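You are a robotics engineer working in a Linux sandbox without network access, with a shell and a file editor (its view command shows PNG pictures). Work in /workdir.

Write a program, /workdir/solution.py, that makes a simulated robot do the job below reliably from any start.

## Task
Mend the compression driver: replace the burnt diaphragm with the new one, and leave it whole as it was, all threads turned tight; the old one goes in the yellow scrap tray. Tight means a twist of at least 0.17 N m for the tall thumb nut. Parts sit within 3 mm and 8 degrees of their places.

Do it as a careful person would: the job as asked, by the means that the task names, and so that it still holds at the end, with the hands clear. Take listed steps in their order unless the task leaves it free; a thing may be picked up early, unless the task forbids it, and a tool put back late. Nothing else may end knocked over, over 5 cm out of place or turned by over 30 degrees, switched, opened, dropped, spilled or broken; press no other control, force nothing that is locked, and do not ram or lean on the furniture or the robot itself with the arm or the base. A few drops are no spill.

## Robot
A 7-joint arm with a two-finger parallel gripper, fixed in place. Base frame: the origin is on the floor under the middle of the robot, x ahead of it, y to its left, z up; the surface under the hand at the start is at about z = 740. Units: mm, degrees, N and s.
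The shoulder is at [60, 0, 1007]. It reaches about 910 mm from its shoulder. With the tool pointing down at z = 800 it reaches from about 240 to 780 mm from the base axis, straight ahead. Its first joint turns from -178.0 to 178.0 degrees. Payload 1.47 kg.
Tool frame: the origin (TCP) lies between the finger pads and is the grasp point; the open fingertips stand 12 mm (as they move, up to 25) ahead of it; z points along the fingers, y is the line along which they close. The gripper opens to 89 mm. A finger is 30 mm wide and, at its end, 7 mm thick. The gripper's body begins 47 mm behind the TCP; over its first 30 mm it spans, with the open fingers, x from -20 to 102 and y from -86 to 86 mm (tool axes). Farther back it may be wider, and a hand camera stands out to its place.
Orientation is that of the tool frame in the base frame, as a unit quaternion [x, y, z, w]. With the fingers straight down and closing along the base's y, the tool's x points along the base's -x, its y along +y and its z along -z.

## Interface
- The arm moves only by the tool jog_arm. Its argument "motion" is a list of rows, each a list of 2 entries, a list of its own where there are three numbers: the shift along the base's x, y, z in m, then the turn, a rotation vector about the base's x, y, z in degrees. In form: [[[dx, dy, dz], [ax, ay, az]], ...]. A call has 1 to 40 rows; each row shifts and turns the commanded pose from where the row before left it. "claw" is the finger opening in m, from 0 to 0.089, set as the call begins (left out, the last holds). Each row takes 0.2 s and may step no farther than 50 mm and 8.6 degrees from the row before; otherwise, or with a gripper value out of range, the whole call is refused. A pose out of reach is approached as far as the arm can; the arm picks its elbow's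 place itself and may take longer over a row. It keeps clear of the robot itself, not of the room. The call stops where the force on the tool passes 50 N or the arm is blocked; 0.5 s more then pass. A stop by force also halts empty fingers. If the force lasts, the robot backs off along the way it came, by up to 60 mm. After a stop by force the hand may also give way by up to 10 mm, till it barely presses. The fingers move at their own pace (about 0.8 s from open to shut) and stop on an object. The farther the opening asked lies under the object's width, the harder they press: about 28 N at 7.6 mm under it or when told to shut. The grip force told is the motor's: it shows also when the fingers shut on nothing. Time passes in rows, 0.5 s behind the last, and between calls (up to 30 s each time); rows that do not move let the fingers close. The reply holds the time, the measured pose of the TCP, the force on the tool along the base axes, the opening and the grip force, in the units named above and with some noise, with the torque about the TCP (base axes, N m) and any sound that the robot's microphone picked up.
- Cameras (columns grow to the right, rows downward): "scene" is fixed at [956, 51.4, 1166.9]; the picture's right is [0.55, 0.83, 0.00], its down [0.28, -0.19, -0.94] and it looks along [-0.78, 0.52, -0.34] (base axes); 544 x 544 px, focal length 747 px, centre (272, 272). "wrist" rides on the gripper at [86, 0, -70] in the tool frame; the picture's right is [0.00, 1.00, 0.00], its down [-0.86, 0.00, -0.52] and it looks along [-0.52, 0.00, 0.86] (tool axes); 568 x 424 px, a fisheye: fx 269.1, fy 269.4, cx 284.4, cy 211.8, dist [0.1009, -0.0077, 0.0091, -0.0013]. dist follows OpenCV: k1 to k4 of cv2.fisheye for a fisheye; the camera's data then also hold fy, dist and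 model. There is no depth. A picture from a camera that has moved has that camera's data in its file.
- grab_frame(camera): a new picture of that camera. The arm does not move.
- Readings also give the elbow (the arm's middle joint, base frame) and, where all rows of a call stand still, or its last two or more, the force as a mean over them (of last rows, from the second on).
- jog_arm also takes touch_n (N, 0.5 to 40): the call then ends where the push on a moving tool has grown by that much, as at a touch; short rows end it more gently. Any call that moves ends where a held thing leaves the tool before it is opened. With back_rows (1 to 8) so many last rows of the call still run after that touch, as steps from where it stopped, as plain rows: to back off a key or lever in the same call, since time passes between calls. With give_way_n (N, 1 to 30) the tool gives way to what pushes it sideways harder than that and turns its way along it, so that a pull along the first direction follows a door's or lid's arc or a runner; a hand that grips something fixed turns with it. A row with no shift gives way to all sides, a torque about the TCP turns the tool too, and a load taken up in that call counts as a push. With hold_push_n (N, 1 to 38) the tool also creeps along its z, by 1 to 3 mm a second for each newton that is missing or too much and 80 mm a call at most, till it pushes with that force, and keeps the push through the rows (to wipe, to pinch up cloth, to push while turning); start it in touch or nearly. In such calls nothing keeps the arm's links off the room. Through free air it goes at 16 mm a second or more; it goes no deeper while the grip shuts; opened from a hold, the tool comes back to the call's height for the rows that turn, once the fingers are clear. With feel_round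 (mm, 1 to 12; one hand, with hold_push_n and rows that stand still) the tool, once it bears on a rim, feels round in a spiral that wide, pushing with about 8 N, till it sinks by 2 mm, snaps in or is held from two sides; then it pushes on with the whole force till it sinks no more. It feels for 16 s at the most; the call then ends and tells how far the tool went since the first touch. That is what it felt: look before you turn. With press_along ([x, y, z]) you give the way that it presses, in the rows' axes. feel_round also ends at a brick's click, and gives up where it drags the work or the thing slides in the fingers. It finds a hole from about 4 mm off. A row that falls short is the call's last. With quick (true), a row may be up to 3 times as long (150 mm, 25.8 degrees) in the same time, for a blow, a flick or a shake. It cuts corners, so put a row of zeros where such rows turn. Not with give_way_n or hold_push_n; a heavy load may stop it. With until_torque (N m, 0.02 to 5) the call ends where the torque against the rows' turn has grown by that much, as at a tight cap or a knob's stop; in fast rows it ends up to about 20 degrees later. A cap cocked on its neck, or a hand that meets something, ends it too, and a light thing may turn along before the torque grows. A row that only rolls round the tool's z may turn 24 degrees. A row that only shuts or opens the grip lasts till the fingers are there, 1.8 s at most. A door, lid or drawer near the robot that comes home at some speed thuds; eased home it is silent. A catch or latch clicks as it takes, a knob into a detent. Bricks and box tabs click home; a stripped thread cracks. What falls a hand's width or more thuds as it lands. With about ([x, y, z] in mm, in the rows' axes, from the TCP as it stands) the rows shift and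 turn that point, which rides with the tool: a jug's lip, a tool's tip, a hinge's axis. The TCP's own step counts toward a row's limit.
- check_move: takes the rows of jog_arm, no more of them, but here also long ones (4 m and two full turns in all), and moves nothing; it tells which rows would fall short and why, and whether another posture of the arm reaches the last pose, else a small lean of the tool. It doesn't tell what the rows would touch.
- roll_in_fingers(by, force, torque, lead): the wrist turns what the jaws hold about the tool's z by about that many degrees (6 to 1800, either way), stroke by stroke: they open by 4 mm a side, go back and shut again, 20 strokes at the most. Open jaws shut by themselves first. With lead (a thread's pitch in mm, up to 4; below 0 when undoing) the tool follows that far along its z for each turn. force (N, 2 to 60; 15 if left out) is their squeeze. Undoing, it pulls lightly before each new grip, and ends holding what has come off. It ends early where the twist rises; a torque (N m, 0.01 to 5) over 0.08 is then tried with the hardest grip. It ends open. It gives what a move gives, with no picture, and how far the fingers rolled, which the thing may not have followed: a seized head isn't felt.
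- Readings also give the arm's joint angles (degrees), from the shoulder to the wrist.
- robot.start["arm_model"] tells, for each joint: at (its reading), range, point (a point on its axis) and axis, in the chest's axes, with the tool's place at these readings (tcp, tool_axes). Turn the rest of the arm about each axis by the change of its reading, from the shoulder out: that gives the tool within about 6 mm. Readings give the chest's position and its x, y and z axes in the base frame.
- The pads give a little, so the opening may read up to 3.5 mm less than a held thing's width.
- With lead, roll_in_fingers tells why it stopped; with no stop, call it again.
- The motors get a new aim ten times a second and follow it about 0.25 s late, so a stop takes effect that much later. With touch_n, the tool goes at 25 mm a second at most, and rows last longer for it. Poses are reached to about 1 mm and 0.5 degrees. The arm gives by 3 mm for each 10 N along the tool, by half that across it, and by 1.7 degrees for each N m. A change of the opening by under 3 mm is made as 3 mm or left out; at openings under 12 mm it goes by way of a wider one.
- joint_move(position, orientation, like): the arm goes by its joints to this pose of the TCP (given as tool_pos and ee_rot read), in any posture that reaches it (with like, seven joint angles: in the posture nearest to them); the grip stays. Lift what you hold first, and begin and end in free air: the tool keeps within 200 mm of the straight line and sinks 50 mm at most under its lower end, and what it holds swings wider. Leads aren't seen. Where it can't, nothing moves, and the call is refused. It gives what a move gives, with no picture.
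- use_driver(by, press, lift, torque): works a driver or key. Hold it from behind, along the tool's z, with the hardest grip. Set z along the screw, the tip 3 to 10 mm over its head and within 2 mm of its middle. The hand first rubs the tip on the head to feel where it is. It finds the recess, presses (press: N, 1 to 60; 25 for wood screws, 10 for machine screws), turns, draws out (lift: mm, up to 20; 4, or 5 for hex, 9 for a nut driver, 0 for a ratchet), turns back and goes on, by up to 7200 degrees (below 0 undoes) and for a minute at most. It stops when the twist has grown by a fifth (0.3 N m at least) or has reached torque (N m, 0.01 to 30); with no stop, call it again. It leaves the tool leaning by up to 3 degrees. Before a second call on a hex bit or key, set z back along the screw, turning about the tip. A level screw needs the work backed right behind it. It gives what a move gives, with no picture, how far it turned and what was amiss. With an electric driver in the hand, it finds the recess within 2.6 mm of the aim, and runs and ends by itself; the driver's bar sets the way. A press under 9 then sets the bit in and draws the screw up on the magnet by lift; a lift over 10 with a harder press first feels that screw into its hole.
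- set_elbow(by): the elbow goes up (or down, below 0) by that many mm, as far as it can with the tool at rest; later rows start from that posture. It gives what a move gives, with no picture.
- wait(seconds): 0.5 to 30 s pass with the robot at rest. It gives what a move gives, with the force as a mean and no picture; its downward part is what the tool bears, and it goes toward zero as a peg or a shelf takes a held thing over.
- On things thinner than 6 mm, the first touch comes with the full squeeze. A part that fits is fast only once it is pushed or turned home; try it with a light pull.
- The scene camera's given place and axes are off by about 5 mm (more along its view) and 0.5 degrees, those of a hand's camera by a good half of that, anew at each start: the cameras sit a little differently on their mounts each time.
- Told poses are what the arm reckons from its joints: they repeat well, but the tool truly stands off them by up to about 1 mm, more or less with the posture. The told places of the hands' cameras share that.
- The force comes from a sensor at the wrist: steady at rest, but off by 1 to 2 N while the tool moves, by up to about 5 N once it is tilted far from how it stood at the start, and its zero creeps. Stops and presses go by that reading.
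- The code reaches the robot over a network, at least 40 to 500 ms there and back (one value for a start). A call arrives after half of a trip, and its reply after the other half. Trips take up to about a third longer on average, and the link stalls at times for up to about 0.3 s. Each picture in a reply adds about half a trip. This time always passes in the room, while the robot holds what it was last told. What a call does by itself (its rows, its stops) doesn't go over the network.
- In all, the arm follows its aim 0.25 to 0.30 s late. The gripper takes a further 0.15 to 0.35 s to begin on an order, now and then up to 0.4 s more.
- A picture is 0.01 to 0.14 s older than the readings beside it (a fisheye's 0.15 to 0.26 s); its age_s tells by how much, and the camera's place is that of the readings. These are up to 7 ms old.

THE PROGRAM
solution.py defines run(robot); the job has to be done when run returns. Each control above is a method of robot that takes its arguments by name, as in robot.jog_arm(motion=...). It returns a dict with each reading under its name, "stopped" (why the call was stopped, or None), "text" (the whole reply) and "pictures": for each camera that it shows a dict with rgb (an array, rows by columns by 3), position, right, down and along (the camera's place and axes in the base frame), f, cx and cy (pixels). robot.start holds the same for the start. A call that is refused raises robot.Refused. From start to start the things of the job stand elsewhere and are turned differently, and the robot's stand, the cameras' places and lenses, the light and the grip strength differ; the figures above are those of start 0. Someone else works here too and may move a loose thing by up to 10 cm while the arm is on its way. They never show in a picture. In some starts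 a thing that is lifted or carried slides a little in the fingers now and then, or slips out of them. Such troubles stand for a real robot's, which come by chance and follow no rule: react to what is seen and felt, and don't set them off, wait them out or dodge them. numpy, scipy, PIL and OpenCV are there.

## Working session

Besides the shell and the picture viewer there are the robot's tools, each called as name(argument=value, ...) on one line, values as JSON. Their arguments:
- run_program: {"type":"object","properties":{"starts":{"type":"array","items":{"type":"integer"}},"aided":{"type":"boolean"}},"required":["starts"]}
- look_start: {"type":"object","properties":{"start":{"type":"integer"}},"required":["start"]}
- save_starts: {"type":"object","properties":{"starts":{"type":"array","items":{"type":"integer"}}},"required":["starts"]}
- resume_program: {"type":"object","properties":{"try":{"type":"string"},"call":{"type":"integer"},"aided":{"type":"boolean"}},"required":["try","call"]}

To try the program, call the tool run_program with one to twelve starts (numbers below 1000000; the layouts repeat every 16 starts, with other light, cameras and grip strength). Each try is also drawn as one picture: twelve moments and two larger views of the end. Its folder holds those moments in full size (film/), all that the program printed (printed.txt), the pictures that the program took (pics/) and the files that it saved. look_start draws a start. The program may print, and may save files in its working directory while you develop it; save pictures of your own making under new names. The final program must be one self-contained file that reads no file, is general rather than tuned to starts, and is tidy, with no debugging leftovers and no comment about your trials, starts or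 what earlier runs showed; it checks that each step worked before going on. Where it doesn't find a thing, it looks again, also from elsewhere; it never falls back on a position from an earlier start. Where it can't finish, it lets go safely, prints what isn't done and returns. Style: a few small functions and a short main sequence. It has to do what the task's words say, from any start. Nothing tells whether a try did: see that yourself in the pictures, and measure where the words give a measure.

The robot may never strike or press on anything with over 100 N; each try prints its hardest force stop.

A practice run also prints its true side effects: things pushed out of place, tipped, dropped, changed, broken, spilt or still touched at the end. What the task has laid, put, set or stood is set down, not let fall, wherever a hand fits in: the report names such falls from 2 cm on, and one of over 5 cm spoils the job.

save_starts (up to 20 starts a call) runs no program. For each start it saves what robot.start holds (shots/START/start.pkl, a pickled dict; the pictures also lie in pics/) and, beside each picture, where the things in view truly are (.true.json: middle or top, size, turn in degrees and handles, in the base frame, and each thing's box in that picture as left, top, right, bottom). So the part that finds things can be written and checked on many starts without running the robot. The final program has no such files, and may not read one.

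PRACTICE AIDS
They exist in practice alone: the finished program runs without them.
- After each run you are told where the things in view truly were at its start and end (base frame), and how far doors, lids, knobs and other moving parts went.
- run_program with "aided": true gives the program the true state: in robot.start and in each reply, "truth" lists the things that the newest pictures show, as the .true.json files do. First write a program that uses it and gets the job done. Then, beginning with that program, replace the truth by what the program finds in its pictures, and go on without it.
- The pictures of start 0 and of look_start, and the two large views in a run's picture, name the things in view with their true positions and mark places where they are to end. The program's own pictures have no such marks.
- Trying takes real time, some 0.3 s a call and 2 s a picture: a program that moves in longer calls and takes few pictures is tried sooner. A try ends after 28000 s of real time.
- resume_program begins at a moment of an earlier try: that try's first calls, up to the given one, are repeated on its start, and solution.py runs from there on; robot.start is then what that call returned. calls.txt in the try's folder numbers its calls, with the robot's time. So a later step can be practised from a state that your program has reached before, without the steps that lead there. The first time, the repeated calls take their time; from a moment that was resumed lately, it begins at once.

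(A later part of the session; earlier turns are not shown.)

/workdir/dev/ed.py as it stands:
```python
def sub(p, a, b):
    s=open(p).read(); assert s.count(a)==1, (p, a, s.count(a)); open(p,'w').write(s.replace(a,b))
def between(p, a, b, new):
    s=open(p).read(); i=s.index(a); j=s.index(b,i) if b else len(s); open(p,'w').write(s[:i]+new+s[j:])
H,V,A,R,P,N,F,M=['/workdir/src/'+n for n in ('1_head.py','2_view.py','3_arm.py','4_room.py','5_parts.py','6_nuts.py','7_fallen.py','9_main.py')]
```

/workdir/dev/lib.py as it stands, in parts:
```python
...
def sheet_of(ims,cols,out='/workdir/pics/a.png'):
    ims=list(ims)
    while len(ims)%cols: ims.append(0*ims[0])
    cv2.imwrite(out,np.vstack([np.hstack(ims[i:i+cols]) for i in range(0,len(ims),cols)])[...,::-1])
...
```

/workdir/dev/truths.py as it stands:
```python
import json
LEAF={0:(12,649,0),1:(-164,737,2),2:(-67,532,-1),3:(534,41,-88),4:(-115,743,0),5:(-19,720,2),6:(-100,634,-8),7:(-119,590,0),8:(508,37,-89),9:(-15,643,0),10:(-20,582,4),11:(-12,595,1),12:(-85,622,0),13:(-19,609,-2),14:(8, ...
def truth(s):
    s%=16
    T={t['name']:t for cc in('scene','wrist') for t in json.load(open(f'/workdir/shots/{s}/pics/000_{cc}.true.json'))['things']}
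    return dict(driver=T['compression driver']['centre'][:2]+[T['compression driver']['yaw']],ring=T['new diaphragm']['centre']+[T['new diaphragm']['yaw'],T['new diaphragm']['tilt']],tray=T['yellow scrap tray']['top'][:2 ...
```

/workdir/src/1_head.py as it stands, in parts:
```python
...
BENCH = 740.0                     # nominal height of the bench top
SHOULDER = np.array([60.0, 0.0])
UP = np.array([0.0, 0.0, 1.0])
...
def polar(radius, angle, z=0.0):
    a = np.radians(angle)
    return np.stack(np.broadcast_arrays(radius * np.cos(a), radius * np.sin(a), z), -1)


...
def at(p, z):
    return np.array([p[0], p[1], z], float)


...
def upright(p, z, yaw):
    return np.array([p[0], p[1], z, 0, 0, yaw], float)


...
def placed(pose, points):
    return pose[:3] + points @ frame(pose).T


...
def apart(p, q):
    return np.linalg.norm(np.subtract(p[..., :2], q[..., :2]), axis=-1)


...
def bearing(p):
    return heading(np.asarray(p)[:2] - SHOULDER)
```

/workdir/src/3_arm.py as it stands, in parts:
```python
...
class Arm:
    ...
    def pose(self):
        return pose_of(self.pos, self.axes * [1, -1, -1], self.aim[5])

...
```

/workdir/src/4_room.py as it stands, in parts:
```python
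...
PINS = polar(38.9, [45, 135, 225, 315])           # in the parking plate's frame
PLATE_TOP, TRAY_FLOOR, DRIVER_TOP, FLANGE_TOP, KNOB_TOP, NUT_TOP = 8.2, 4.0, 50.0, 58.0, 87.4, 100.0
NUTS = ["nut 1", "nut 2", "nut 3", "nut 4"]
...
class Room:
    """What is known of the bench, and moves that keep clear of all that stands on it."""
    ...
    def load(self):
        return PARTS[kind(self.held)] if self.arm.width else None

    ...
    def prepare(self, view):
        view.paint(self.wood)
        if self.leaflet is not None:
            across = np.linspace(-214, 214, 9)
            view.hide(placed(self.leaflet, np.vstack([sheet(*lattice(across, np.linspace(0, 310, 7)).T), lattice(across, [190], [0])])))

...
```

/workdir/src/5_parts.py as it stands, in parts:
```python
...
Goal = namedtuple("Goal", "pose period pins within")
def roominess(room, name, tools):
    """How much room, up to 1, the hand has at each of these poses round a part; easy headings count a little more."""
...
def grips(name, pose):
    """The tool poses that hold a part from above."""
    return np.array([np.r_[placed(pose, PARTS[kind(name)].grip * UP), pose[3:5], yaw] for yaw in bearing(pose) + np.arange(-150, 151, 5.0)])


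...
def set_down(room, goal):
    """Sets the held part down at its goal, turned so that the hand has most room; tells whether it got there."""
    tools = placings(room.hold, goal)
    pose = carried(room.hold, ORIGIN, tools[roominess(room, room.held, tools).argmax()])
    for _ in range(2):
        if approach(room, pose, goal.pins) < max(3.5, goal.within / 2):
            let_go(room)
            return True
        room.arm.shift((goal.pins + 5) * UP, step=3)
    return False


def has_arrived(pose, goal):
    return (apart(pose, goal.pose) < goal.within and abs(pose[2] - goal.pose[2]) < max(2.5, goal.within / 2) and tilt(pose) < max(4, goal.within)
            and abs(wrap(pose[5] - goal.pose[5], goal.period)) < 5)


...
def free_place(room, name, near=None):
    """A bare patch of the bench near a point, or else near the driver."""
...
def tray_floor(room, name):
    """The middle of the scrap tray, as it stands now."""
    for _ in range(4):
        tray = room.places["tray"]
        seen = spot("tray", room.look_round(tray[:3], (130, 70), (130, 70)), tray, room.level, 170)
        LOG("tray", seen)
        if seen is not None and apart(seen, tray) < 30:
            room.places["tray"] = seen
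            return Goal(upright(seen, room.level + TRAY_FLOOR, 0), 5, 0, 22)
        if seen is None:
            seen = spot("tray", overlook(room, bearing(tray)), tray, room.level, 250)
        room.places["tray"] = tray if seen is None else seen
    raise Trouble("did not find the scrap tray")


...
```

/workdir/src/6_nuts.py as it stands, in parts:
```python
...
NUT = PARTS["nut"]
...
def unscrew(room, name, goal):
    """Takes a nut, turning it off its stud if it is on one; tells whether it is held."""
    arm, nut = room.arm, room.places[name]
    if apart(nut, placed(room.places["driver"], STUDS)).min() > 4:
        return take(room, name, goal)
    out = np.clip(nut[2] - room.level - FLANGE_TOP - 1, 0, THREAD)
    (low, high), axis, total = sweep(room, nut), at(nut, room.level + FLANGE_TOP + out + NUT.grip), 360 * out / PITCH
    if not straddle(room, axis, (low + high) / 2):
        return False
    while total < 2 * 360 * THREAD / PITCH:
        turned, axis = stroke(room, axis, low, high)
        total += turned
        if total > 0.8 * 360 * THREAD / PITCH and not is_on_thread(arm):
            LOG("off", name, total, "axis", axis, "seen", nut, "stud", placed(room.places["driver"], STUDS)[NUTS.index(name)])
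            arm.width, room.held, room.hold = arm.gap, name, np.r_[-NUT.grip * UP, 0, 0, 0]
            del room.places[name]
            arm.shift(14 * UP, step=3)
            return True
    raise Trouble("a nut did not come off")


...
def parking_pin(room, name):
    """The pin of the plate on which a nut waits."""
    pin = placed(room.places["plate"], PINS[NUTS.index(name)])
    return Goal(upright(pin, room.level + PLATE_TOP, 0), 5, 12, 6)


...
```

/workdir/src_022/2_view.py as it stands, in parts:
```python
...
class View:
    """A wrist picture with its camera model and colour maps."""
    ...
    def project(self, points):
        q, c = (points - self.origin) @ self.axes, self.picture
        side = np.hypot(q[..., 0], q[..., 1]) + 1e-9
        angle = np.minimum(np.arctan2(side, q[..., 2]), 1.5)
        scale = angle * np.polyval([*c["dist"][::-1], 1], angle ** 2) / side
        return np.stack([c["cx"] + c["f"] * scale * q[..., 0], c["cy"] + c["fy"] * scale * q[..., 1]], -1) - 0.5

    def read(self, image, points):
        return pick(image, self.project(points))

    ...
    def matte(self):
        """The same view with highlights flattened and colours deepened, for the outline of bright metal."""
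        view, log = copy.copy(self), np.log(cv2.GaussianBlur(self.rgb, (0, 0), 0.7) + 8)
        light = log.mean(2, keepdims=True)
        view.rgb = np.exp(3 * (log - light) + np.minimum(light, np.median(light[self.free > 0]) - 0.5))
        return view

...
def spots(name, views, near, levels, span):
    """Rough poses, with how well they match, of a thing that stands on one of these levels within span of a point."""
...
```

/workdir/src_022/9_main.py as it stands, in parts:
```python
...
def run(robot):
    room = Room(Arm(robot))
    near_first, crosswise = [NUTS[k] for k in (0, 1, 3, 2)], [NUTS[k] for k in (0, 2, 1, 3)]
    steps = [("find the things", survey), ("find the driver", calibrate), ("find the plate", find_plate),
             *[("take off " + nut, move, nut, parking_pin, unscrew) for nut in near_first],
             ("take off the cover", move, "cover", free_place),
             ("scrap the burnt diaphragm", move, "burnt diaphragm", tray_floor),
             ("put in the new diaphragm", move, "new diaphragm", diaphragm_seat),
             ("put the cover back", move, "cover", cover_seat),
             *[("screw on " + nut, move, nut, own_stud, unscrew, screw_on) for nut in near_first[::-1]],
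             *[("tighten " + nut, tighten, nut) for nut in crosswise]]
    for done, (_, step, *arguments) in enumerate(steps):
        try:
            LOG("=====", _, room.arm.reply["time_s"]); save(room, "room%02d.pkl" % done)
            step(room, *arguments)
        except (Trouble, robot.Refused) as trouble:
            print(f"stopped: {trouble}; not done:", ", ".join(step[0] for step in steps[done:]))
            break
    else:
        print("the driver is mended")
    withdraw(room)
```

```bash
cd /workdir && f(){ awk -v a=$2 -v b=$3 '($1+0>=a && $1+0<=b){on=1} $1+0>b{on=0} on' runs/$1/log.txt | grep -v " picture\| check" | sed -E 's/ jog_ / /; s/\[.out of reach.*//; s/ M \[[^]]*\]//; s/  +/ /g' | cut -c1-170; echo; }; f 027_start9 921 945; f 027_start14 310 334; f 025_start2 1474 1491
```

```text
## stand_up [181.93 530.12 746.72 -36.54 65.78 -0. ] -0.21
## stand_up [181.93 530.12 746.72 -36.54 65.78 -0. ] -0.32
## grab nut 3 [214.21 543.3 775.4 10.49 5.83 29.05] -0.32
923 1832.8 [-13.8, 99.1, -41.6] -105 {'claw': 0.0303} -> [216.4, 539.4, 799.1] 29.3 F [0.8, 0.1, -0.5] g 30.0 0.1 j 6.0 32.1 
924 1834.1 [0.0, 0.0, 0.0] 0 -> [216.4, 539.2, 798.7] 29.3 F [0.8, 0.02, -0.55] g 30.0 0.0 j 6.0 32.1 
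925 1836.4 [-2.4, 4.4, -23.5] 0 {'touch_n': 4} -> [215.9, 541.3, 786.3] 29.3 F [1.3, -0.3, 0.0] g 30.0 0.0 j 6.2 32.0 stopped in row 7: the force on the tool changed by a
926 1837.4 [0.7, -2.4, 12.6] 0 -> [215.4, 539.1, 798.9] 29.1 F [1.0, -0.2, -0.4] g 30.0 0.1 j 6.1 32.3 
## grab nut 3 [214.21 543.3 775.4 10.49 5.83 209.05] -1.34
928 1845.3 [0.0, -0.0, 0.0] 176 {'claw': 0.0303} -> [215.6, 539.0, 798.9] -150.8 F [1.1, -0.3, -0.3] g 30.0 0.0 j 37.7 -127.2 
929 1846.7 set_ [0.0, 0.0, 0.0] 0 {'by': 300} -> [215.9, 539.0, 798.6] -150.9 F [0.9, -0.1, -0.5] g 30.0 0.0 j 28.7 -133.8 
930 1848.1 [0.0, 0.0, 0.0] 0 -> [215.8, 539.0, 798.6] -150.9 F [0.95, -0.13, -0.49] g 30.0 0.0 j 28.8 -133.7 
931 1849.7 [0.6, -0.0, 0.0] 0 -> [215.8, 539.0, 798.6] -150.9 F [0.95, -0.11, -0.49] g 30.0 0.2 j 28.8 -133.7 
932 1851.2 [0.6, -0.0, 0.0] 0 -> [216.9, 539.2, 798.5] -150.9 F [1.12, 0.07, -0.51] g 30.0 0.0 j 28.8 -133.8 
933 1853.5 [-2.4, 4.4, -23.5] 0 {'touch_n': 4} -> [216.1, 541.6, 785.0] -150.8 F [1.1, -0.4, 0.3] g 30.0 0.1 j 28.0 -133.1 stopped in row 7: the force on the tool changed
934 1854.7 [0.5, -2.7, 13.9] 0 -> [215.2, 538.4, 798.0] -150.9 F [1.0, 0.0, -0.6] g 30.0 0.0 j 29.1 -133.5 
## grab nut 3 [215.28 543.74 776.24 0.78 23.31 29.05] -2.35
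936 1862.5 [8.1, 4.5, -0.6] -170 {'claw': 0.0303} -> [223.7, 544.4, 798.8] 31.3 F [1.3, 0.1, -0.6] g 30.0 0.1 j 4.1 23.9 
937 1863.7 [0.0, 0.0, 0.0] 0 -> [223.5, 544.4, 798.1] 31.3 F [1.24, -0.04, -0.65] g 30.0 0.0 j 4.1 23.9 
938 1865.2 [0.9, -0.7, 0.0] 0 -> [224.3, 543.8, 797.9] 31.3 F [1.26, 0.01, -0.62] g 30.0 0.0 j 4.1 23.8 
939 1866.7 [0.3, -0.3, 0.0] 0 -> [225.2, 543.2, 798.1] 31.3 F [1.23, -0.02, -0.82] g 30.0 0.1 j 4.0 23.7 
940 1869.5 [-9.5, 0.3, -22.0] 0 {'touch_n': 4} -> [217.2, 543.3, 779.1] 31.3 F [1.3, 0.1, -0.9] g 30.0 0.1 j 4.6 23.4 stopped in row 9: the force on the tool changed by a
941 1870.8 [7.6, 0.1, 19.2] 0 -> [225.1, 543.0, 800.4] 31.3 F [1.4, -0.1, -0.7] g 30.0 0.1 j 4.4 23.9 
943 1877.1 [-26.7, 11.6, 27.6] -82 {'claw': 0.07} -> [198.2, 555.0, 827.2] -55.5 F [0.9, -0.2, -0.4] g 70.0 0.1 j -12.7 126.2 
944 1878.4 [0.0, 0.0, 0.0] 0 -> [198.4, 554.7, 827.2] -55.4 F [0.88, -0.29, -0.27] g 70.0 0.0 j -12.6 126.0 

## stand_up [139.72 456.21 745.52 21.37 -72.85 0. ] -0.13
## stand_up [139.72 456.21 745.52 21.37 -72.85 0. ] -0.22
## grab nut 4 [106.4 446.43 774.23 0. 0. 196.35] -0.22
312 692.6 [-132.6, 89.6, -42.0] 66 {'claw': 0.0303} -> [106.0, 446.9, 797.9] -163.4 F [-0.2, 0.0, 0.4] g 30.4 0.0 j 28.6 -103.7 
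313 693.8 [0.0, 0.0, 0.0] 0 -> [105.8, 446.8, 798.2] -163.6 F [-0.04, -0.23, 0.33] g 30.4 0.0 j 28.6 -103.7 
314 695.2 [0.4, -0.3, 0.0] 0 -> [106.7, 446.1, 798.2] -163.6 F [-0.14, -0.19, 0.34] g 30.4 0.1 j 28.6 -103.8 
315 697.2 [0.0, 0.0, -24.0] 0 {'touch_n': 4} -> [106.7, 446.5, 784.5] -163.6 F [0.1, -0.1, 0.3] g 30.4 0.1 j 27.7 -102.4 stopped in row 6: the force on the tool changed b
316 698.1 [-0.4, 0.3, 13.7] 0 -> [105.9, 446.6, 797.9] -163.6 F [0.0, -0.2, 0.3] g 30.4 0.0 j 28.9 -103.6 
## grab nut 4 [106.4 446.43 774.23 0. 0. 16.35] -1.23
318 706.1 [-0.0, 0.0, 0.0] -180 {'claw': 0.0303} -> [106.1, 447.3, 798.0] 16.8 F [0.0, 0.0, 0.2] g 30.4 0.1 j 18.2 72.4 
319 707.3 [0.0, 0.0, 0.0] 0 -> [106.0, 447.2, 798.1] 16.8 F [-0.01, -0.07, 0.25] g 30.4 0.0 j 18.3 72.4 
320 708.7 [0.3, -0.5, 0.0] 0 -> [106.8, 446.6, 798.1] 16.8 F [0.11, -0.05, 0.27] g 30.4 0.2 j 18.2 72.2 
321 711.0 [0.0, 0.0, -24.0] 0 {'touch_n': 4} -> [106.4, 446.8, 782.6] 16.9 F [-0.1, -0.1, 0.2] g 30.4 0.1 j 17.7 73.3 stopped in row 8: the force on the tool changed by a
322 712.1 [-0.3, 0.5, 15.6] 0 -> [105.8, 447.1, 798.6] 16.9 F [-0.2, 0.2, 0.1] g 30.4 0.1 j 18.4 72.6 
## grab nut 4 [106.51 441.99 774.63 17.15 -15.81 196.35] -2.24
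324 719.6 [-6.3, -11.4, -1.6] 175 {'claw': 0.0303} -> [101.3, 436.8, 796.5] -165.6 F [0.4, 0.7, 1.3] g 30.4 0.1 j 26.3 -53.4 
325 720.7 [0.0, 0.0, 0.0] 0 -> [101.4, 436.3, 796.3] -165.6 F [0.39, 0.64, 1.27] g 30.4 0.0 j 26.3 -53.5 
326 722.1 [-0.9, -0.9, 0.0] 0 -> [100.8, 435.4, 796.6] -165.6 F [0.53, 0.53, 1.28] g 30.4 0.1 j 26.3 -53.4 
327 723.5 [-0.5, -0.3, 0.0] 0 -> [99.2, 435.3, 796.7] -165.6 F [0.42, 0.61, 1.15] g 30.4 0.0 j 26.5 -53.2 
328 725.9 [6.4, 7.0, -22.0] 0 {'touch_n': 4} -> [106.4, 442.6, 773.7] -165.6 F [0.3, 0.8, 1.3] g 30.4 0.1 j 23.9 -46.0 
329 728.2 [0.0, 0.0, 0.0] 0 {'claw': 0.0128} -> [106.3, 442.7, 774.1] -165.6 F [0.38, 0.81, 1.57] g 24.8 27.9 j 23.9 -46.0 
330 730.4 [0.0, 0.0, 20.0] 0 -> [106.3, 442.1, 794.3] -165.7 F [0.5, 0.4, 0.8] g 24.8 28.0 j 26.1 -53.4 
332 733.6 [70.9, -34.6, 5.5] -16 -> [177.1, 407.3, 800.2] -179.7 F [-0.1, 0.0, 0.1] g 24.8 27.9 j 34.6 -99.0 
333 734.8 [0.0, 0.0, 0.0] 0 -> [176.9, 407.3, 800.2] -179.7 F [-0.12, 0.01, 0.17] g 24.8 27.3 j 34.6 -99.0 
## hold nut 4 [ -23.77 3.96 -39.19 6.2 56. -188.14] -> [ -24.45 3.45 -38.53 6.89 57.73 -188.29] 0.47

## grab nut 3 [-46.69 408.77 802.78 -0. 0. 254.63] 1.16
1476 2345.9 [-203.4, 13.7, -12.4] 235 {'claw': 0.0358} -> [-48.4, 408.4, 825.7] -105.3 F [0.1, 0.4, -0.1] g 36.0 0.0 j 28.2 -146.8 
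1477 2347.2 [0.0, 0.0, 0.0] 0 -> [-48.4, 408.2, 826.1] -105.4 F [0.1, 0.32, 0.0] g 36.0 0.1 j 28.2 -146.8 
1478 2348.7 [1.2, 0.4, 0.0] 0 -> [-46.8, 408.2, 826.1] -105.4 F [0.37, 0.17, -0.03] g 36.0 0.1 j 28.1 -147.0 
1479 2351.3 [-0.0, -0.0, -24.0] 0 {'touch_n': 4} -> [-46.6, 408.5, 802.0] -105.4 F [0.1, 0.3, -0.2] g 36.0 0.0 j 22.6 -145.6 
1480 2353.6 [0.0, 0.0, 0.0] 0 {'claw': 0.0128} -> [-46.7, 408.5, 802.2] -105.4 F [0.02, 0.19, 0.17] g 24.8 27.8 j 22.6 -145.7 
1481 2355.9 [0.0, 0.0, 20.0] 0 -> [-46.8, 408.3, 822.7] -105.4 F [0.2, 0.3, -0.4] g 24.8 28.6 j 23.5 -147.3 
1483 2362.3 [258.4, 6.2, -27.2] -95 -> [211.3, 414.7, 796.3] 159.9 F [0.4, 0.5, 0.0] g 24.8 27.5 j 6.8 -87.9 
1484 2363.8 [0.0, 0.0, -6.0] 0 {'touch_n': 3.0} -> [211.3, 414.6, 794.3] 160.0 F [0.3, 0.4, 0.2] g 24.8 27.7 j 6.9 -87.9 stopped in row 3: the force on the tool changed b
1485 2365.7 [-23.5, 8.6, 0.0] 0 -> [187.7, 422.7, 794.8] 159.9 F [0.2, -0.6, 1.8] g 24.8 27.9 j 2.5 -45.6 
1486 2368.0 [0.0, 0.0, 0.0] 0 {'claw': 0.0358} -> [187.6, 422.7, 794.3] 160.1 F [0.34, -0.45, 0.85] g 35.6 0.1 j 2.6 -45.7 
1487 2369.5 [-12.2, 4.5, 22.5] 0 -> [174.8, 427.8, 816.9] 159.9 F [0.0, 0.8, 0.0] g 35.6 0.2 j 4.0 -46.6 
1489 2373.3 [24.9, -2.2, 3.2] 14 {'claw': 0.07} -> [200.4, 426.3, 820.0] 174.8 F [0.1, 0.3, 0.1] g 69.9 0.0 j 7.4 -101.7 
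1490 2374.6 [0.0, 0.0, 0.0] 0 -> [200.2, 426.1, 819.7] 174.7 F [0.17, 0.28, 0.03] g 69.9 0.0 j 7.4 -101.6 
```

```bash
cd /workdir && cat > dev/t23.py <<'EOF'
exec(open('/workdir/dev/lib.py').read())
class A: width=None
for run in sys.argv[1:]:
    d=pickle.load(open(run+'/room03.pkl','rb')); room=Room(A()); vars(room).update(d)
    V=[View(*a,room.mount) for a in d['overview'][:4]]
    for v in V: room.prepare(v)
    drv=room.places['driver']; near=at(SHOULDER+polar(500,bearing(V[0].tool_pos))[:2],BENCH); out=[]
    for name,level in {"cover":790,"plate":740,"new diaphragm":740,"tray":740}.items():
        S=[]
        for s,p in spots(name,V,near,[level],650):
            if s>.25 and all(apart(p,q)>60 for _,q in S): S.append((s,p))
        out.append(name[:5]+' '+' '.join('%.2f@%d'%(s,apart(p,drv)) for s,p in S))
    print(run[5:],' | '.join(out))
EOF
python3 dev/t23.py runs/022* runs/027* runs/025_start11 runs/025_start2 2>&1 | tail -20
```

```text
022_start112 cover 0.82@4 | plate 0.97@367 0.38@764 0.37@788 | new d 0.91@190 | tray 0.90@178
022_start113 cover 0.88@4 | plate 0.97@322 0.39@694 | new d 0.93@224 | tray 0.91@212
022_start114 cover 0.87@7 | plate 0.87@392 0.54@790 | new d 0.92@252 | tray 0.76@176
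022_start115 cover 0.88@4 | plate 0.89@384 | new d 0.85@331 | tray 0.84@200
022_start116 cover 0.85@8 | plate 0.97@338 0.42@742 0.39@777 | new d 0.92@258 | tray 0.91@238
022_start117 cover 0.87@6 | plate 0.96@288 0.41@656 0.38@678 | new d 0.89@182 | tray 0.83@200
022_start118 cover 0.88@5 | plate 0.91@335 0.40@718 | new d 0.90@167 | tray 0.89@194
022_start119 cover 0.86@10 | plate 0.93@369 0.41@775 0.38@805 | new d 0.90@335 | tray 0.57@203
027_start10 cover 0.87@15 | plate 0.95@442 0.50@845 | new d 0.87@338 | tray 0.89@193
027_start12 cover 0.88@10 | plate 0.95@397 | new d 0.91@175 | tray 0.89@216
027_start14 cover 0.87@2 | plate 0.96@351 | new d 0.92@297 | tray 0.89@190
027_start15 cover 0.88@2 | plate 0.97@354 | new d 0.93@255 | tray 0.89@190
027_start3 cover 0.88@6 | plate 0.90@384 | new d 0.81@334 | tray 0.85@202
027_start5 cover 0.88@2 | plate 0.98@291 0.40@656 | new d 0.90@185 | tray 0.88@197
027_start7 cover 0.86@0 | plate 0.95@368 | new d 0.85@333 | tray 0.88@205
027_start9 cover 0.86@6 | plate 0.94@340 0.36@732 0.35@750 | new d 0.92@267 | tray 0.89@189
025_start11 cover 0.87@4 | plate 0.95@330 0.35@715 | new d 0.91@150 | tray 0.91@218
025_start2 cover 0.86@5 | plate 0.85@388 0.52@783 | new d 0.93@254 | tray 0.80@179
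```

```bash
cd /workdir && cat > dev/t24.py <<'EOF'
exec(open('/workdir/dev/lib.py').read())
class A: width=None
ims=[]
for run in sys.argv[1:]:
    d=pickle.load(open('runs/'+run+'/room03.pkl','rb')); room=Room(A()); vars(room).update(d)
    V=[View(*a,room.mount) for a in d['overview'][:4]]
    for v in V: room.prepare(v)
    t=room.places['tray']
    for v in V:
        c=v.project(t[:3]); M=np.array([[2,0,2*(50-c[0])],[0,2,2*(50-c[1])]])
        ims+=[cv2.warpAffine(x,M,(200,200)) for x in (v.rgb.astype(np.uint8),(np.dstack([v.maps['yellow'],v.maps['yellow'],1-v.free])*255).astype(np.uint8))]
        print(run,(v.read(v.tint,t[None,:3]+4*UP)[0]-room.wood).round(2),v.read(v.rgb,t[None,:3]+4*UP)[0].round(),room.wood)
sheet_of(ims,8)
EOF
python3 dev/t24.py 022_start119 022_start114
```

```text
022_start119 [ 0.01 -0.77  0.32] [241. 213.  81.] [ 0.11 -0.13  5.07]
022_start119 [ 0.08 -0.89  0.2 ] [234. 192.  64.] [ 0.11 -0.13  5.07]
022_start119 [-0.11  0.13 -5.07] [0. 0. 0.] [ 0.11 -0.13  5.07]
022_start119 [-0.11 -0.66  0.5 ] [254. 254. 112.] [ 0.11 -0.13  5.07]
022_start114 [ 0.   -0.77  0.47] [252. 234.  91.] [ 0.07 -0.12  5.02]
022_start114 [ 0.03 -0.77  0.33] [225. 203.  78.] [ 0.07 -0.12  5.02]
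022_start114 [-0.07  0.12 -5.02] [0. 0. 0.] [ 0.07 -0.12  5.02]
022_start114 [ 0.04 -0.78  0.43] [248. 223.  86.] [ 0.07 -0.12  5.02]
```

View /workdir/pics/a.png

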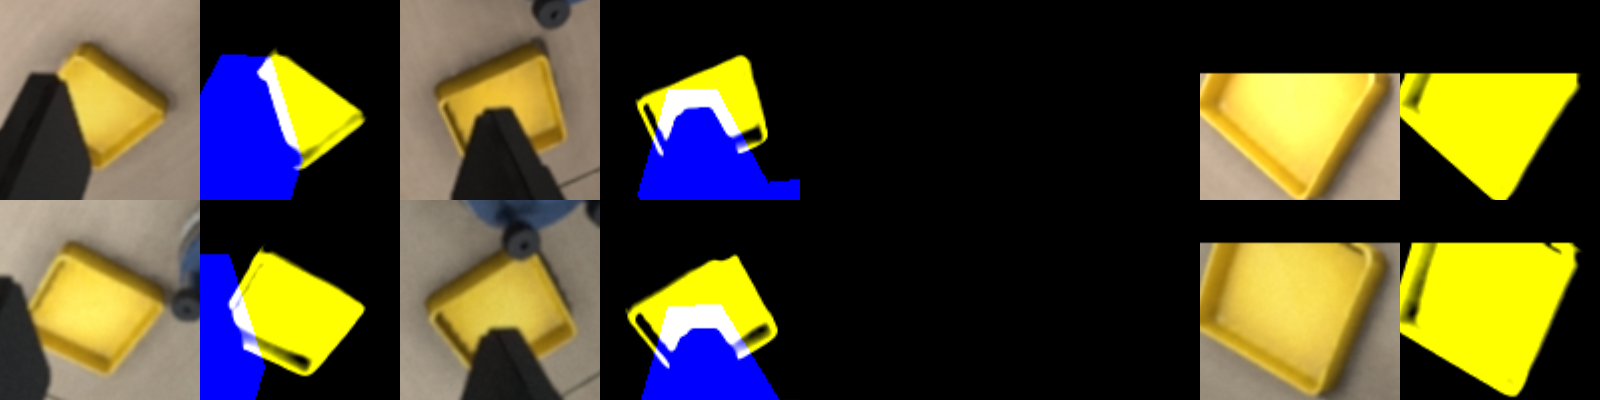

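```bash
cd /workdir && cat > /tmp/e.py <<'EOF'
exec(open('/workdir/dev/ed.py').read())
sub(V,'np.median(light[self.free > 0]) - 0.5))','np.median(light[self.free == self.free.max()]) - 0.5))')
sub(P,'room.level + TRAY_FLOOR, 0), 5, 0, 22)','room.level + TRAY_FLOOR, 0), 5, 0, 45)')
sub(P,'< max(3.5, goal.within / 2):','< np.clip(goal.within / 2, 3.5, 12):')
sub(P,'abs(pose[2] - goal.pose[2]) < max(2.5, goal.within / 2)','abs(pose[2] - goal.pose[2]) < np.clip(goal.within / 2, 2.5, 15)')
sub(N,'arm.width, room.held, room.hold = arm.gap, name,','arm.width, room.held, room.hold = NUT.width, name,')
sub(N,'''    """The pin of the plate on which a nut waits."""
    pin = placed(room.places["plate"], PINS[NUTS.index(name)])
    return Goal(upright(pin, room.level + PLATE_TOP, 0), 5, 12, 6)
''','''    """The pin of the plate on which a nut waits; a place on the bench if the hand has no room there."""
    pin = upright(placed(room.places["plate"], PINS[NUTS.index(name)]), room.level + PLATE_TOP, 0)
    return Goal(pin, 5, 12, 6) if roominess(room, name, grips(name, pin)).max() > 0.3 else free_place(room, name, pin)
''')
sub(M,'''             ("put in the new diaphragm"''','''             ("see that it lies in the tray", move, "burnt diaphragm", tray_floor),
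             ("put in the new diaphragm"''')
EOF
python3 /tmp/e.py; dev/build.sh; cat dev/build.sh
```

```text
1424 solution.py
#!/bin/bash
# usage: build.sh main.py  -> dev build
cd /workdir; cat src/[1-8]*.py ${1:-src/9_main.py} dev/wrap.py > solution.py; python3 -m py_compile solution.py && wc -l solution.py
```

run_program(starts=[120,121,122,123,124,125,126,127])

```text
start 120: the program ran to its end; ended at 1596 s after 789 calls; force stops 0; side effects: none; picture: runs/028_start120/film.png
truly, at the start (base frame, mm): compression driver middle [330.0, -279.0, 773.0], turned -80.0 degrees; new diaphragm middle [347.0, -19.0, 754.0], turned 133.0 degrees; driver cover middle [330.0, -279.0, 809.0], turned -80.0 degrees; tall thumb nut middle [292.0, -252.0, 819.0], turned -80.0 degrees; tall thumb nut middle [303.0, -317.0, 819.0], turned -80.0 degrees; tall thumb nut middle [368.0, -306.0, 819.0], turned -80.0 degrees; tall thumb nut middle [357.0, -241.0, 819.0], turned -80.0 degrees; yellow scrap tray top [372.0, -455.0, 744.0], turned -90.0 degrees; scrap tray middle [372.0, -455.0, 754.0], turned -90.0 degrees
truly, at the end (base frame, mm): compression driver middle [329.0, -278.0, 773.0], turned -82.0 degrees; driver cover middle [329.0, -278.0, 809.0], turned -81.0 degrees; tall thumb nut middle [292.0, -251.0, 819.0], turned 31.0 degrees; tall thumb nut middle [302.0, -316.0, 819.0], turned 36.0 degrees; tall thumb nut middle [367.0, -306.0, 819.0], turned 24.0 degrees; tall thumb nut middle [357.0, -241.0, 819.0], turned 21.0 degrees; burnt diaphragm middle [376.0, -451.0, 752.0], turned -114.0 degrees; yellow scrap tray top [372.0, -455.0, 744.0], turned -90.0 degrees; scrap tray middle [372.0, -455.0, 754.0], turned -90.0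 degrees; leaflet middle [508.0, 37.0, 873.0], turned -89.0 degrees
the driver is mended

start 121: the program ran to its end; ended at 2187 s after 1004 calls; force stops 0; side effects: none; picture: runs/028_start121/film.png
truly, at the start (base frame, mm): compression driver middle [316.0, 471.0, 773.0], turned -30.0 degrees; new diaphragm middle [49.0, 494.0, 752.0], turned -133.0 degrees; driver cover middle [316.0, 471.0, 809.0], turned -30.0 degrees; tall thumb nut middle [271.0, 459.0, 819.0], turned -30.0 degrees; tall thumb nut middle [328.0, 426.0, 819.0], turned -30.0 degrees; tall thumb nut middle [361.0, 483.0, 819.0], turned -30.0 degrees; tall thumb nut middle [304.0, 516.0, 819.0], turned -30.0 degrees; yellow scrap tray top [505.0, 472.0, 744.0], turned 0.0 degrees; leaflet middle [-15.0, 643.0, 873.0], turned 0.0 degrees; electric cross screwdriver middle [-367.0, 349.0, 899.0], turned 0.0 degrees
truly, at the end (base frame, mm): compression driver middle [316.0, 471.0, 773.0], turned -30.0 degrees; driver cover middle [317.0, 471.0, 809.0], turned -30.0 degrees; tall thumb nut middle [271.0, 459.0, 819.0], turned 105.0 degrees; tall thumb nut middle [328.0, 426.0, 819.0], turned 79.0 degrees; tall thumb nut middle [361.0, 483.0, 819.0], turned -124.0 degrees; tall thumb nut middle [304.0, 516.0, 819.0], turned 64.0 degrees; burnt diaphragm middle [501.0, 474.0, 752.0], turned -34.0 degrees; yellow scrap tray top [505.0, 472.0, 744.0], turned 0.0 degrees; scrap tray middle [505.0, 472.0, 754.0], turned 0.0 degrees; leaflet middle [-15.0, 643.0, 873.0], turned 0.0 degrees
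truly, parts that move: electric cross screwdriver shaft turns from 0 (shut) to 360 (open) degrees: -0 at the start, -0 to -0 on the way, -0 at the end; way bar (green end pushed in: it drives in; red: o slides from -5 (shut) to 5 (open) mm: 5 at the start, 5 to 5 on the way, 5 at the end
the nut slipped from the fingers
the nut slipped from the fingers
the driver is mended

start 122: the program ran to its end; ended at 1851 s after 908 calls; force stops 0; side effects: none; picture: runs/028_start122/film.png
truly, at the start (base frame, mm): compression driver middle [376.0, 569.0, 773.0], turned -11.0 degrees; new diaphragm middle [174.0, 297.0, 748.0], turned -142.0 degrees; driver cover middle [376.0, 569.0, 809.0], turned -11.0 degrees; tall thumb nut middle [337.0, 544.0, 819.0], turned -11.0 degrees; tall thumb nut middle [402.0, 531.0, 819.0], turned -11.0 degrees; tall thumb nut middle [415.0, 595.0, 819.0], turned -11.0 degrees; tall thumb nut middle [350.0, 608.0, 819.0], turned -11.0 degrees; yellow scrap tray top [505.0, 422.0, 744.0], turned 0.0 degrees; leaflet middle [-20.0, 582.0, 873.0], turned 4.0 degrees
truly, at the end (base frame, mm): compression driver middle [376.0, 569.0, 773.0], turned -12.0 degrees; driver cover middle [377.0, 569.0, 809.0], turned -12.0 degrees; tall thumb nut middle [337.0, 543.0, 819.0], turned 95.0 degrees; tall thumb nut middle [401.0, 529.0, 819.0], turned -159.0 degrees; tall thumb nut middle [415.0, 594.0, 819.0], turned 69.0 degrees; tall thumb nut middle [351.0, 608.0, 819.0], turned -18.0 degrees; burnt diaphragm middle [500.0, 424.0, 752.0], turned -115.0 degrees; yellow scrap tray top [505.0, 422.0, 744.0], turned 0.0 degrees; scrap tray middle [505.0, 422.0, 754.0], turned 0.0 degrees; leaflet middle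 [-20.0, 582.0, 873.0], turned 4.0 degrees
the driver is mended

start 123: the program ran to its end; ended at 79 s after 58 calls; force stops 0; side effects: none; picture: runs/028_start123/film.png
truly, at the start (base frame, mm): compression driver middle [293.0, 479.0, 773.0], turned -20.0 degrees; new diaphragm middle [157.0, 416.0, 748.0], turned -92.0 degrees; driver cover middle [293.0, 479.0, 809.0], turned -20.0 degrees; tall thumb nut middle [251.0, 459.0, 819.0], turned -20.0 degrees; tall thumb nut middle [313.0, 436.0, 819.0], turned -20.0 degrees; tall thumb nut middle [336.0, 498.0, 819.0], turned -20.0 degrees; tall thumb nut middle [274.0, 521.0, 819.0], turned -20.0 degrees; yellow scrap tray top [505.0, 422.0, 744.0], turned 0.0 degrees; scrap tray middle [505.0, 422.0, 754.0], turned 0.0 degrees; leaflet middle [-12.0, 595.0, 873.0], turned 1.0 degrees
truly, at the end (base frame, mm): compression driver middle [293.0, 479.0, 773.0], turned -20.0 degrees; new diaphragm middle [157.0, 416.0, 748.0], turned -92.0 degrees; driver cover middle [293.0, 479.0, 809.0], turned -20.0 degrees; tall thumb nut middle [251.0, 459.0, 819.0], turned -20.0 degrees; tall thumb nut middle [313.0, 436.0, 819.0], turned -20.0 degrees; tall thumb nut middle [336.0, 498.0, 819.0], turned -20.0 degrees; tall thumb nut middle [274.0, 521.0, 819.0], turned -20.0 degrees; yellow scrap tray top [505.0, 422.0, 744.0], turned 0.0 degrees; scrap tray middle [505.0, 422.0, 754.0], turned 0.0 degrees; leaflet middle [-12.0, 595.0, 873.0], turned 1.0 degrees
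truly, parts that move: way bar (green end pushed in: it drives in; red: o slides from -5 (shut) to 5 (open) mm: 5 at the start, 5 to 5 on the way, 5 at the end; electric cross screwdriver shaft turns from 0 (shut) to 360 (open) degrees: -0 at the start, -0 to -0 on the way, -0 at the end
stopped: did not feel the driver where it was seen; not done: find the driver, find the plate, take off nut 1, take off nut 2, take off nut 4, take off nut 3, take off the cover, scrap the burnt diaphragm, see that it lies in the tray, put in the new diaphragm, put the cover back, screw on nut 3, screw on nut 4, screw on nut 2, screw on nut 1, tighten nut 1, tighten nut 3, tighten nut 2, tighten nut 4

start 124: the program ran to its end; ended at 2078 s after 895 calls; force stops 0; side effects: none; picture: runs/028_start124/film.png
truly, at the start (base frame, mm): compression driver middle [233.0, 604.0, 773.0], turned 18.0 degrees; new diaphragm middle [124.0, 466.0, 748.0], turned 180.0 degrees; driver cover middle [233.0, 604.0, 809.0], turned 18.0 degrees; tall thumb nut middle [212.0, 563.0, 819.0], turned 18.0 degrees; tall thumb nut middle [275.0, 583.0, 819.0], turned 18.0 degrees; tall thumb nut middle [255.0, 646.0, 819.0], turned 18.0 degrees; tall thumb nut middle [192.0, 626.0, 819.0], turned 18.0 degrees; yellow scrap tray top [405.0, 472.0, 744.0], turned 0.0 degrees; leaflet middle [-85.0, 622.0, 873.0], turned 0.0 degrees
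truly, at the end (base frame, mm): compression driver middle [233.0, 604.0, 773.0], turned 18.0 degrees; driver cover middle [234.0, 604.0, 809.0], turned 17.0 degrees; tall thumb nut middle [212.0, 563.0, 819.0], turned 29.0 degrees; tall thumb nut middle [275.0, 583.0, 819.0], turned -125.0 degrees; tall thumb nut middle [255.0, 646.0, 819.0], turned 113.0 degrees; tall thumb nut middle [192.0, 626.0, 819.0], turned 149.0 degrees; burnt diaphragm middle [400.0, 475.0, 752.0], turned -24.0 degrees; yellow scrap tray top [405.0, 472.0, 744.0], turned 0.0 degrees; leaflet middle [-85.0, 622.0, 873.0], turned 0.0 degrees; scrap tray middle [405.0, 472.0, 754.0], turned 0.0 degrees
truly, parts that move: way bar (green end pushed in: it drives in; red: o slides from -5 (shut) to 5 (open) mm: 5 at the start, 5 to 5 on the way, 5 at the end; electric cross screwdriver shaft turns from 0 (shut) to 360 (open) degrees: -0 at the start, -0 to -0 on the way, -0 at the end
the driver is mended

start 125: the program ran to its end; ended at 1718 s after 797 calls; force stops 0; side effects: none; picture: runs/028_start125/film.png
truly, at the start (base frame, mm): compression driver middle [191.0, 402.0, 773.0], turned 47.0 degrees; new diaphragm middle [314.0, 578.0, 748.0], turned -3.0 degrees; driver cover middle [191.0, 402.0, 809.0], turned 47.0 degrees; tall thumb nut middle [193.0, 355.0, 819.0], turned 47.0 degrees; tall thumb nut middle [238.0, 404.0, 819.0], turned 47.0 degrees; tall thumb nut middle [190.0, 449.0, 819.0], turned 47.0 degrees; tall thumb nut middle [145.0, 400.0, 819.0], turned 47.0 degrees; yellow scrap tray top [455.0, 472.0, 744.0], turned 0.0 degrees; scrap tray middle [455.0, 472.0, 754.0], turned 0.0 degrees
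truly, at the end (base frame, mm): compression driver middle [191.0, 402.0, 773.0], turned 47.0 degrees; driver cover middle [191.0, 402.0, 809.0], turned 47.0 degrees; tall thumb nut middle [193.0, 355.0, 819.0], turned 158.0 degrees; tall thumb nut middle [238.0, 403.0, 819.0], turned 161.0 degrees; tall thumb nut middle [190.0, 448.0, 819.0], turned 154.0 degrees; tall thumb nut middle [145.0, 400.0, 819.0], turned 153.0 degrees; burnt diaphragm middle [451.0, 475.0, 752.0], turned 145.0 degrees; yellow scrap tray top [455.0, 472.0, 744.0], turned 0.0 degrees; leaflet middle [-19.0, 609.0, 873.0], turned -2.0 degrees; scrap tray middle [455.0, 472.0, 754.0], turned 0.0 degrees
truly, parts that move: electric cross screwdriver shaft turns from 0 (shut) to 360 (open) degrees: -0 at the start, -0 to -0 on the way, -0 at the end; way bar (green end pushed in: it drives in; red: o slides from -5 (shut) to 5 (open) mm: 5 at the start, 5 to 5 on the way, 5 at the end
the driver is mended

start 126: the program ran to its end; ended at 1727 s after 829 calls; force stops 0; side effects: none; picture: runs/028_start126/film.png
truly, at the start (base frame, mm): compression driver middle [318.0, 463.0, 773.0], turned -22.0 degrees; new diaphragm middle [58.0, 314.0, 748.0], turned 34.0 degrees; driver cover middle [318.0, 463.0, 809.0], turned -22.0 degrees; tall thumb nut middle [275.0, 444.0, 819.0], turned -22.0 degrees; tall thumb nut middle [336.0, 420.0, 819.0], turned -22.0 degrees; tall thumb nut middle [360.0, 481.0, 819.0], turned -22.0 degrees; tall thumb nut middle [299.0, 506.0, 819.0], turned -22.0 degrees; yellow scrap tray top [505.0, 422.0, 744.0], turned 0.0 degrees; scrap tray middle [505.0, 422.0, 754.0], turned 0.0 degrees; brass thumb nut middle [825.0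, 260.0, 747.0], turned 180.0 degrees
truly, at the end (base frame, mm): compression driver middle [318.0, 461.0, 773.0], turned -23.0 degrees; driver cover middle [318.0, 461.0, 809.0], turned -23.0 degrees; tall thumb nut middle [274.0, 444.0, 819.0], turned 91.0 degrees; tall thumb nut middle [335.0, 418.0, 819.0], turned -166.0 degrees; tall thumb nut middle [361.0, 479.0, 819.0], turned -131.0 degrees; tall thumb nut middle [300.0, 505.0, 819.0], turned 90.0 degrees; burnt diaphragm middle [502.0, 424.0, 752.0], turned 65.0 degrees; yellow scrap tray top [505.0, 422.0, 744.0], turned 0.0 degrees; scrap tray middle [505.0, 422.0, 754.0], turned 0.0 degrees; leaflet middle [8.0, 557.0, 873.0], turned 1.0 degrees
truly, parts that move: way bar (green end pushed in: it drives in; red: o slides from -5 (shut) to 5 (open) mm: 5 at the start, 5 to 5 on the way, 5 at the end; electric cross screwdriver shaft turns from 0 (shut) to 360 (open) degrees: -0 at the start, -0 to -0 on the way, -0 at the end
the driver is mended

start 127: the program ran to its end; ended at 1653 s after 1158 calls; force stops 0; side effects: none; picture: runs/028_start127/film.png
truly, at the start (base frame, mm): compression driver middle [222.0, 462.0, 773.0], turned 53.0 degrees; new diaphragm middle [-36.0, 431.0, 748.0], turned -22.0 degrees; driver cover middle [222.0, 462.0, 809.0], turned 53.0 degrees; tall thumb nut middle [228.0, 416.0, 819.0], turned 53.0 degrees; tall thumb nut middle [268.0, 468.0, 819.0], turned 53.0 degrees; tall thumb nut middle [215.0, 508.0, 819.0], turned 53.0 degrees; tall thumb nut middle [175.0, 455.0, 819.0], turned 53.0 degrees; yellow scrap tray top [405.0, 422.0, 744.0], turned 0.0 degrees; leaflet middle [-101.0, 588.0, 873.0], turned 1.0 degrees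; scrap tray middle [405.0, 422.0, 754.0], turned 0.0 degrees
truly, at the end (base frame, mm): compression driver middle [221.0, 461.0, 773.0], turned 54.0 degrees; driver cover middle [222.0, 461.0, 809.0], turned 54.0 degrees; tall thumb nut middle [228.0, 415.0, 819.0], turned 160.0 degrees; tall thumb nut middle [268.0, 468.0, 819.0], turned -89.0 degrees; tall thumb nut middle [214.0, 507.0, 819.0], turned 168.0 degrees; tall thumb nut middle [175.0, 454.0, 819.0], turned 161.0 degrees; burnt diaphragm middle [400.0, 425.0, 752.0], turned 0.0 degrees; yellow scrap tray top [405.0, 422.0, 744.0], turned 0.0 degrees; scrap tray middle [405.0, 422.0, 754.0], turned 0.0 degrees; leaflet middle [-101.0, 588.0, 873.0], turned 1.0 degrees
truly, parts that move: way bar (green end pushed in: it drives in; red: o slides from -5 (shut) to 5 (open) mm: 5 at the start, 5 to 5 on the way, 5 at the end; electric cross screwdriver shaft turns from 0 (shut) to 360 (open) degrees: -0 at the start, -0 to -0 on the way, -0 at the end
the driver is mended
```

```bash
cd /workdir; tail -14 runs/028_start123/log.txt | cut -c1-250; grep -h "## calib\|## level" runs/02[278]*/log.txt | sed -E 's/## calib \[[^]]*\]//; s/  +/ /g' | paste - - | cut -c1-190 | tail -26
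```

```text
43 62.2 jog_ [0.0, 0.0, 0.0] 0  -> [261.4, 488.9, 885.1] -44.4 F [0.07, 0.43, 0.03] M [-0.07, 0.02, -0.01] g 69.9 0.1 j 9.2 114.5  
44 picture 
46 65.5 jog_ [-50.9, -60.5, 10.0] 80  -> [211.3, 429.0, 894.1] 35.5 F [-0.1, 0.1, -0.1] M [-0.02, -0.01, 0.0] g 69.9 0.2 j 17.9 35.7  
47 66.5 jog_ [0.0, 0.0, 0.0] 0  -> [211.3, 429.2, 895.2] 35.6 F [-0.02, 0.51, -0.27] M [-0.08, 0.01, -0.01] g 69.9 0.0 j 18.0 35.7  
48 picture 
50 69.3 jog_ [65.6, 41.5, 45.0] 60  -> [277.1, 470.9, 940.1] 95.9 F [0.0, 0.4, 0.0] M [-0.07, 0.01, -0.01] g 69.9 0.0 j 19.5 -27.7  
51 70.3 jog_ [0.0, 0.0, 0.0] 0  -> [277.2, 471.0, 939.8] 95.7 F [0.05, 0.35, -0.24] M [-0.04, 0.03, 0.0] g 69.9 0.0 j 19.5 -27.5  
52 picture 
54 73.7 jog_ [19.5, 3.4, -55.0] 80  -> [296.0, 475.0, 885.0] 175.9 F [-0.1, 0.4, 0.1] M [-0.06, -0.01, 0.0] g 69.9 0.0 j 23.6 -106.1  
55 74.7 jog_ [0.0, 0.0, 0.0] 0  -> [296.1, 474.5, 885.0] 175.6 F [-0.25, 0.52, 0.13] M [-0.09, -0.04, 0.0] g 69.9 0.0 j 23.5 -106.0  
56 picture 
## calib [291.09 477.95 790.     0.     0.     0.  ] [293.29 479.15 732.99   0.    -0.    70.04   3.63   2.13  -0.    -0.02   0.07  -0.06] 0.79
57 77.7 jog_ [0.0, 0.0, 0.0] 0 {'claw': 0.0809} -> [296.1, 474.6, 885.0] 175.6 F [-0.24, 0.49, 0.14] M [-0.07, -0.04, 0.0] g 80.7 0.1 j 23.5 -106.0  
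58 79.2 jog_ [0.0, 0.0, 75.0] 0  -> [295.9, 474.8, 959.8] 175.8 F [0.0, 0.8, -0.4] M [-0.12, 0.02, 0.0] g 80.7 0.0 j 24.9 -107.7  
 [331.51 518.41 738.94 -0. -0. 42.03 1.02 3.71 0. -0.21 0.3 0.05] 0.8	## level 740.3 [ 1.02 3.71 -1.36 -0.21 0.3 0.05]
 [151.27 518.22 742.06 -0. -0. 53.1 -2.01 -0.52 -0. -0.31 0.11 -0.01] 0.81	## level 739.5 [-2.01 -0.52 2.56 -0.31 0.11 -0.01]
 [298.24 506.29 744.79 0. -0. 73.25 -6.66 0.65 -0. -0.35 -0.23 0.28] 0.72	## level 740.3 [-6.66 0.65 4.49 -0.35 -0.23 0.28]
 [ 314.65 -310.54 736.23 0. 0. 8.38 2.83 0.61 -0. 0.11 -0. -0.08] 0.73	## level 740.0 [ 2.83 0.61 -3.77 0.11 -0. -0.08]
 [187.09 662.66 734.9 0. -0. 83.17 0.78 3.41 -0. 0.22 0.08 -0.05] 0.78	## level 740.0 [ 0.78 3.41 -5.1 0.22 0.08 -0.05]
 [212.8 491.68 736.92 0. -0. 81.65 0.6 0.67 -0. -0.04 -0.03 -0.1 ] 0.73	## level 740.1 [ 0.6 0.67 -3.18 -0.04 -0.03 -0.1 ]
 [213.67 503.15 741.73 -0. -0. 14.24 -0.84 1.17 0. -0.01 -0.12 -0.33] 0.81	## level 739.8 [-0.84 1.17 1.93 -0.01 -0.12 -0.33]
 [219.6 564.48 740.25 0. -0. 71.51 0.49 -0.04 0. 0.07 -0.06 0.3 ] 0.77	## level 740.3 [ 0.49 -0.04 -0.05 0.07 -0.06 0.3 ]
 [375.82 568.9 740.98 -0. -0. 78.74 -4.22 -2.08 -0. 0.12 -0.1 -0.08] 0.78	## level 739.9 [-4.22 -2.08 1.08 0.12 -0.1 -0.08]
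 [232.99 604.9 737.07 0. 0. 17.99 -0.62 -2.26 -0. 0.09 -0.03 0.19] 0.81	## level 740.1 [-0.62 -2.26 -3.03 0.09 -0.03 0.19]
 [317.31 462.74 740.71 0. 0. 68.22 -2.18 0.18 -0. 0.1 0.21 -0.06] 0.82	## level 740.2 [-2.18 0.18 0.51 0.1 0.21 -0.06]
 [220.86 461.86 742.64 0. -0. 53.21 -1.2 3.05 -0. 0.08 0.13 0.13] 0.79	## level 740.1 [-1.2 3.05 2.54 0.08 0.13 0.13]
 [ 316.13 -311.34 733.88 -0. 0. 8.37 1.36 2.97 -0. 0.12 -0.16 -0.06] 0.83	## level 740.7 [ 1.36 2.97 -6.82 0.12 -0.16 -0.06]
 [213.02 492.25 746.38 0. 0. 82.16 -5.61 -0.18 0. 0.11 -0.14 -0.49] 0.81	## level 740.2 [-5.61 -0.18 6.18 0.11 -0.14 -0.49]
 [219.13 564.59 741.51 0. 0. 71.67 -3.77 1.12 0. 0.04 0.19 0.05] 0.82	## level 740.0 [-3.77 1.12 1.51 0.04 0.19 0.05]
 [315.85 470.82 736.37 0. -0. 60.02 -0.35 -1.17 -0. 0.05 -0.12 0.11] 0.82	## level 740.5 [-0.35 -1.17 -4.13 0.05 -0.12 0.11]
 [ 330.63 -279.13 734.42 -0. -0. 9.73 -0.31 -1.05 -0. 0.08 -0.45 -0. ] 0.73	## level 740.0 [-0.31 -1.05 -5.58 0.08 -0.45 -0. ]
 [316.26 470.85 741.25 0. -0. 60.07 -0.3 1.32 0. -0.31 -0.15 -0.01] 0.81	## level 740.1 [-0.3 1.32 1.15 -0.31 -0.15 -0.01]
 [375.94 569.12 736.33 0. 0. 78.42 5.71 1.94 -0. 0.12 -0.13 0.16] 0.78	## level 740.4 [ 5.71 1.94 -4.07 0.12 -0.13 0.16]
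 [293.29 479.15 732.99 0. -0. 70.04 3.63 2.13 -0. -0.02 0.07 -0.06] 0.79	 [233.64 604.22 737.75 -0. 0. 17.83 2.25 0.04 0. -0.01 0.1 -0.1 ] 0.8
## level 739.8 [ 2.25 0.04 -2.05 -0.01 0.1 -0.1 ]	 [191.33 402.64 741.74 -0. -0. 47.02 2.06 1.3 -0. 0.29 -0.02 0.05] 0.75
## level 740.1 [ 2.06 1.3 1.64 0.29 -0.02 0.05]	 [317.76 462.52 739.22 0. -0. 68.34 -1.89 -3.57 -0. -0.1 -0.02 -0.01] 0.79
## level 740.4 [-1.89 -3.57 -1.18 -0.1 -0.02 -0.01]	 [221.03 461.8 746.16 0. -0. 53.57 -4.01 -2.99 0. 0.28 -0.05 -0.02] 0.81
## level 739.9 [-4.01 -2.99 6.26 0.28 -0.05 -0.02]	
```

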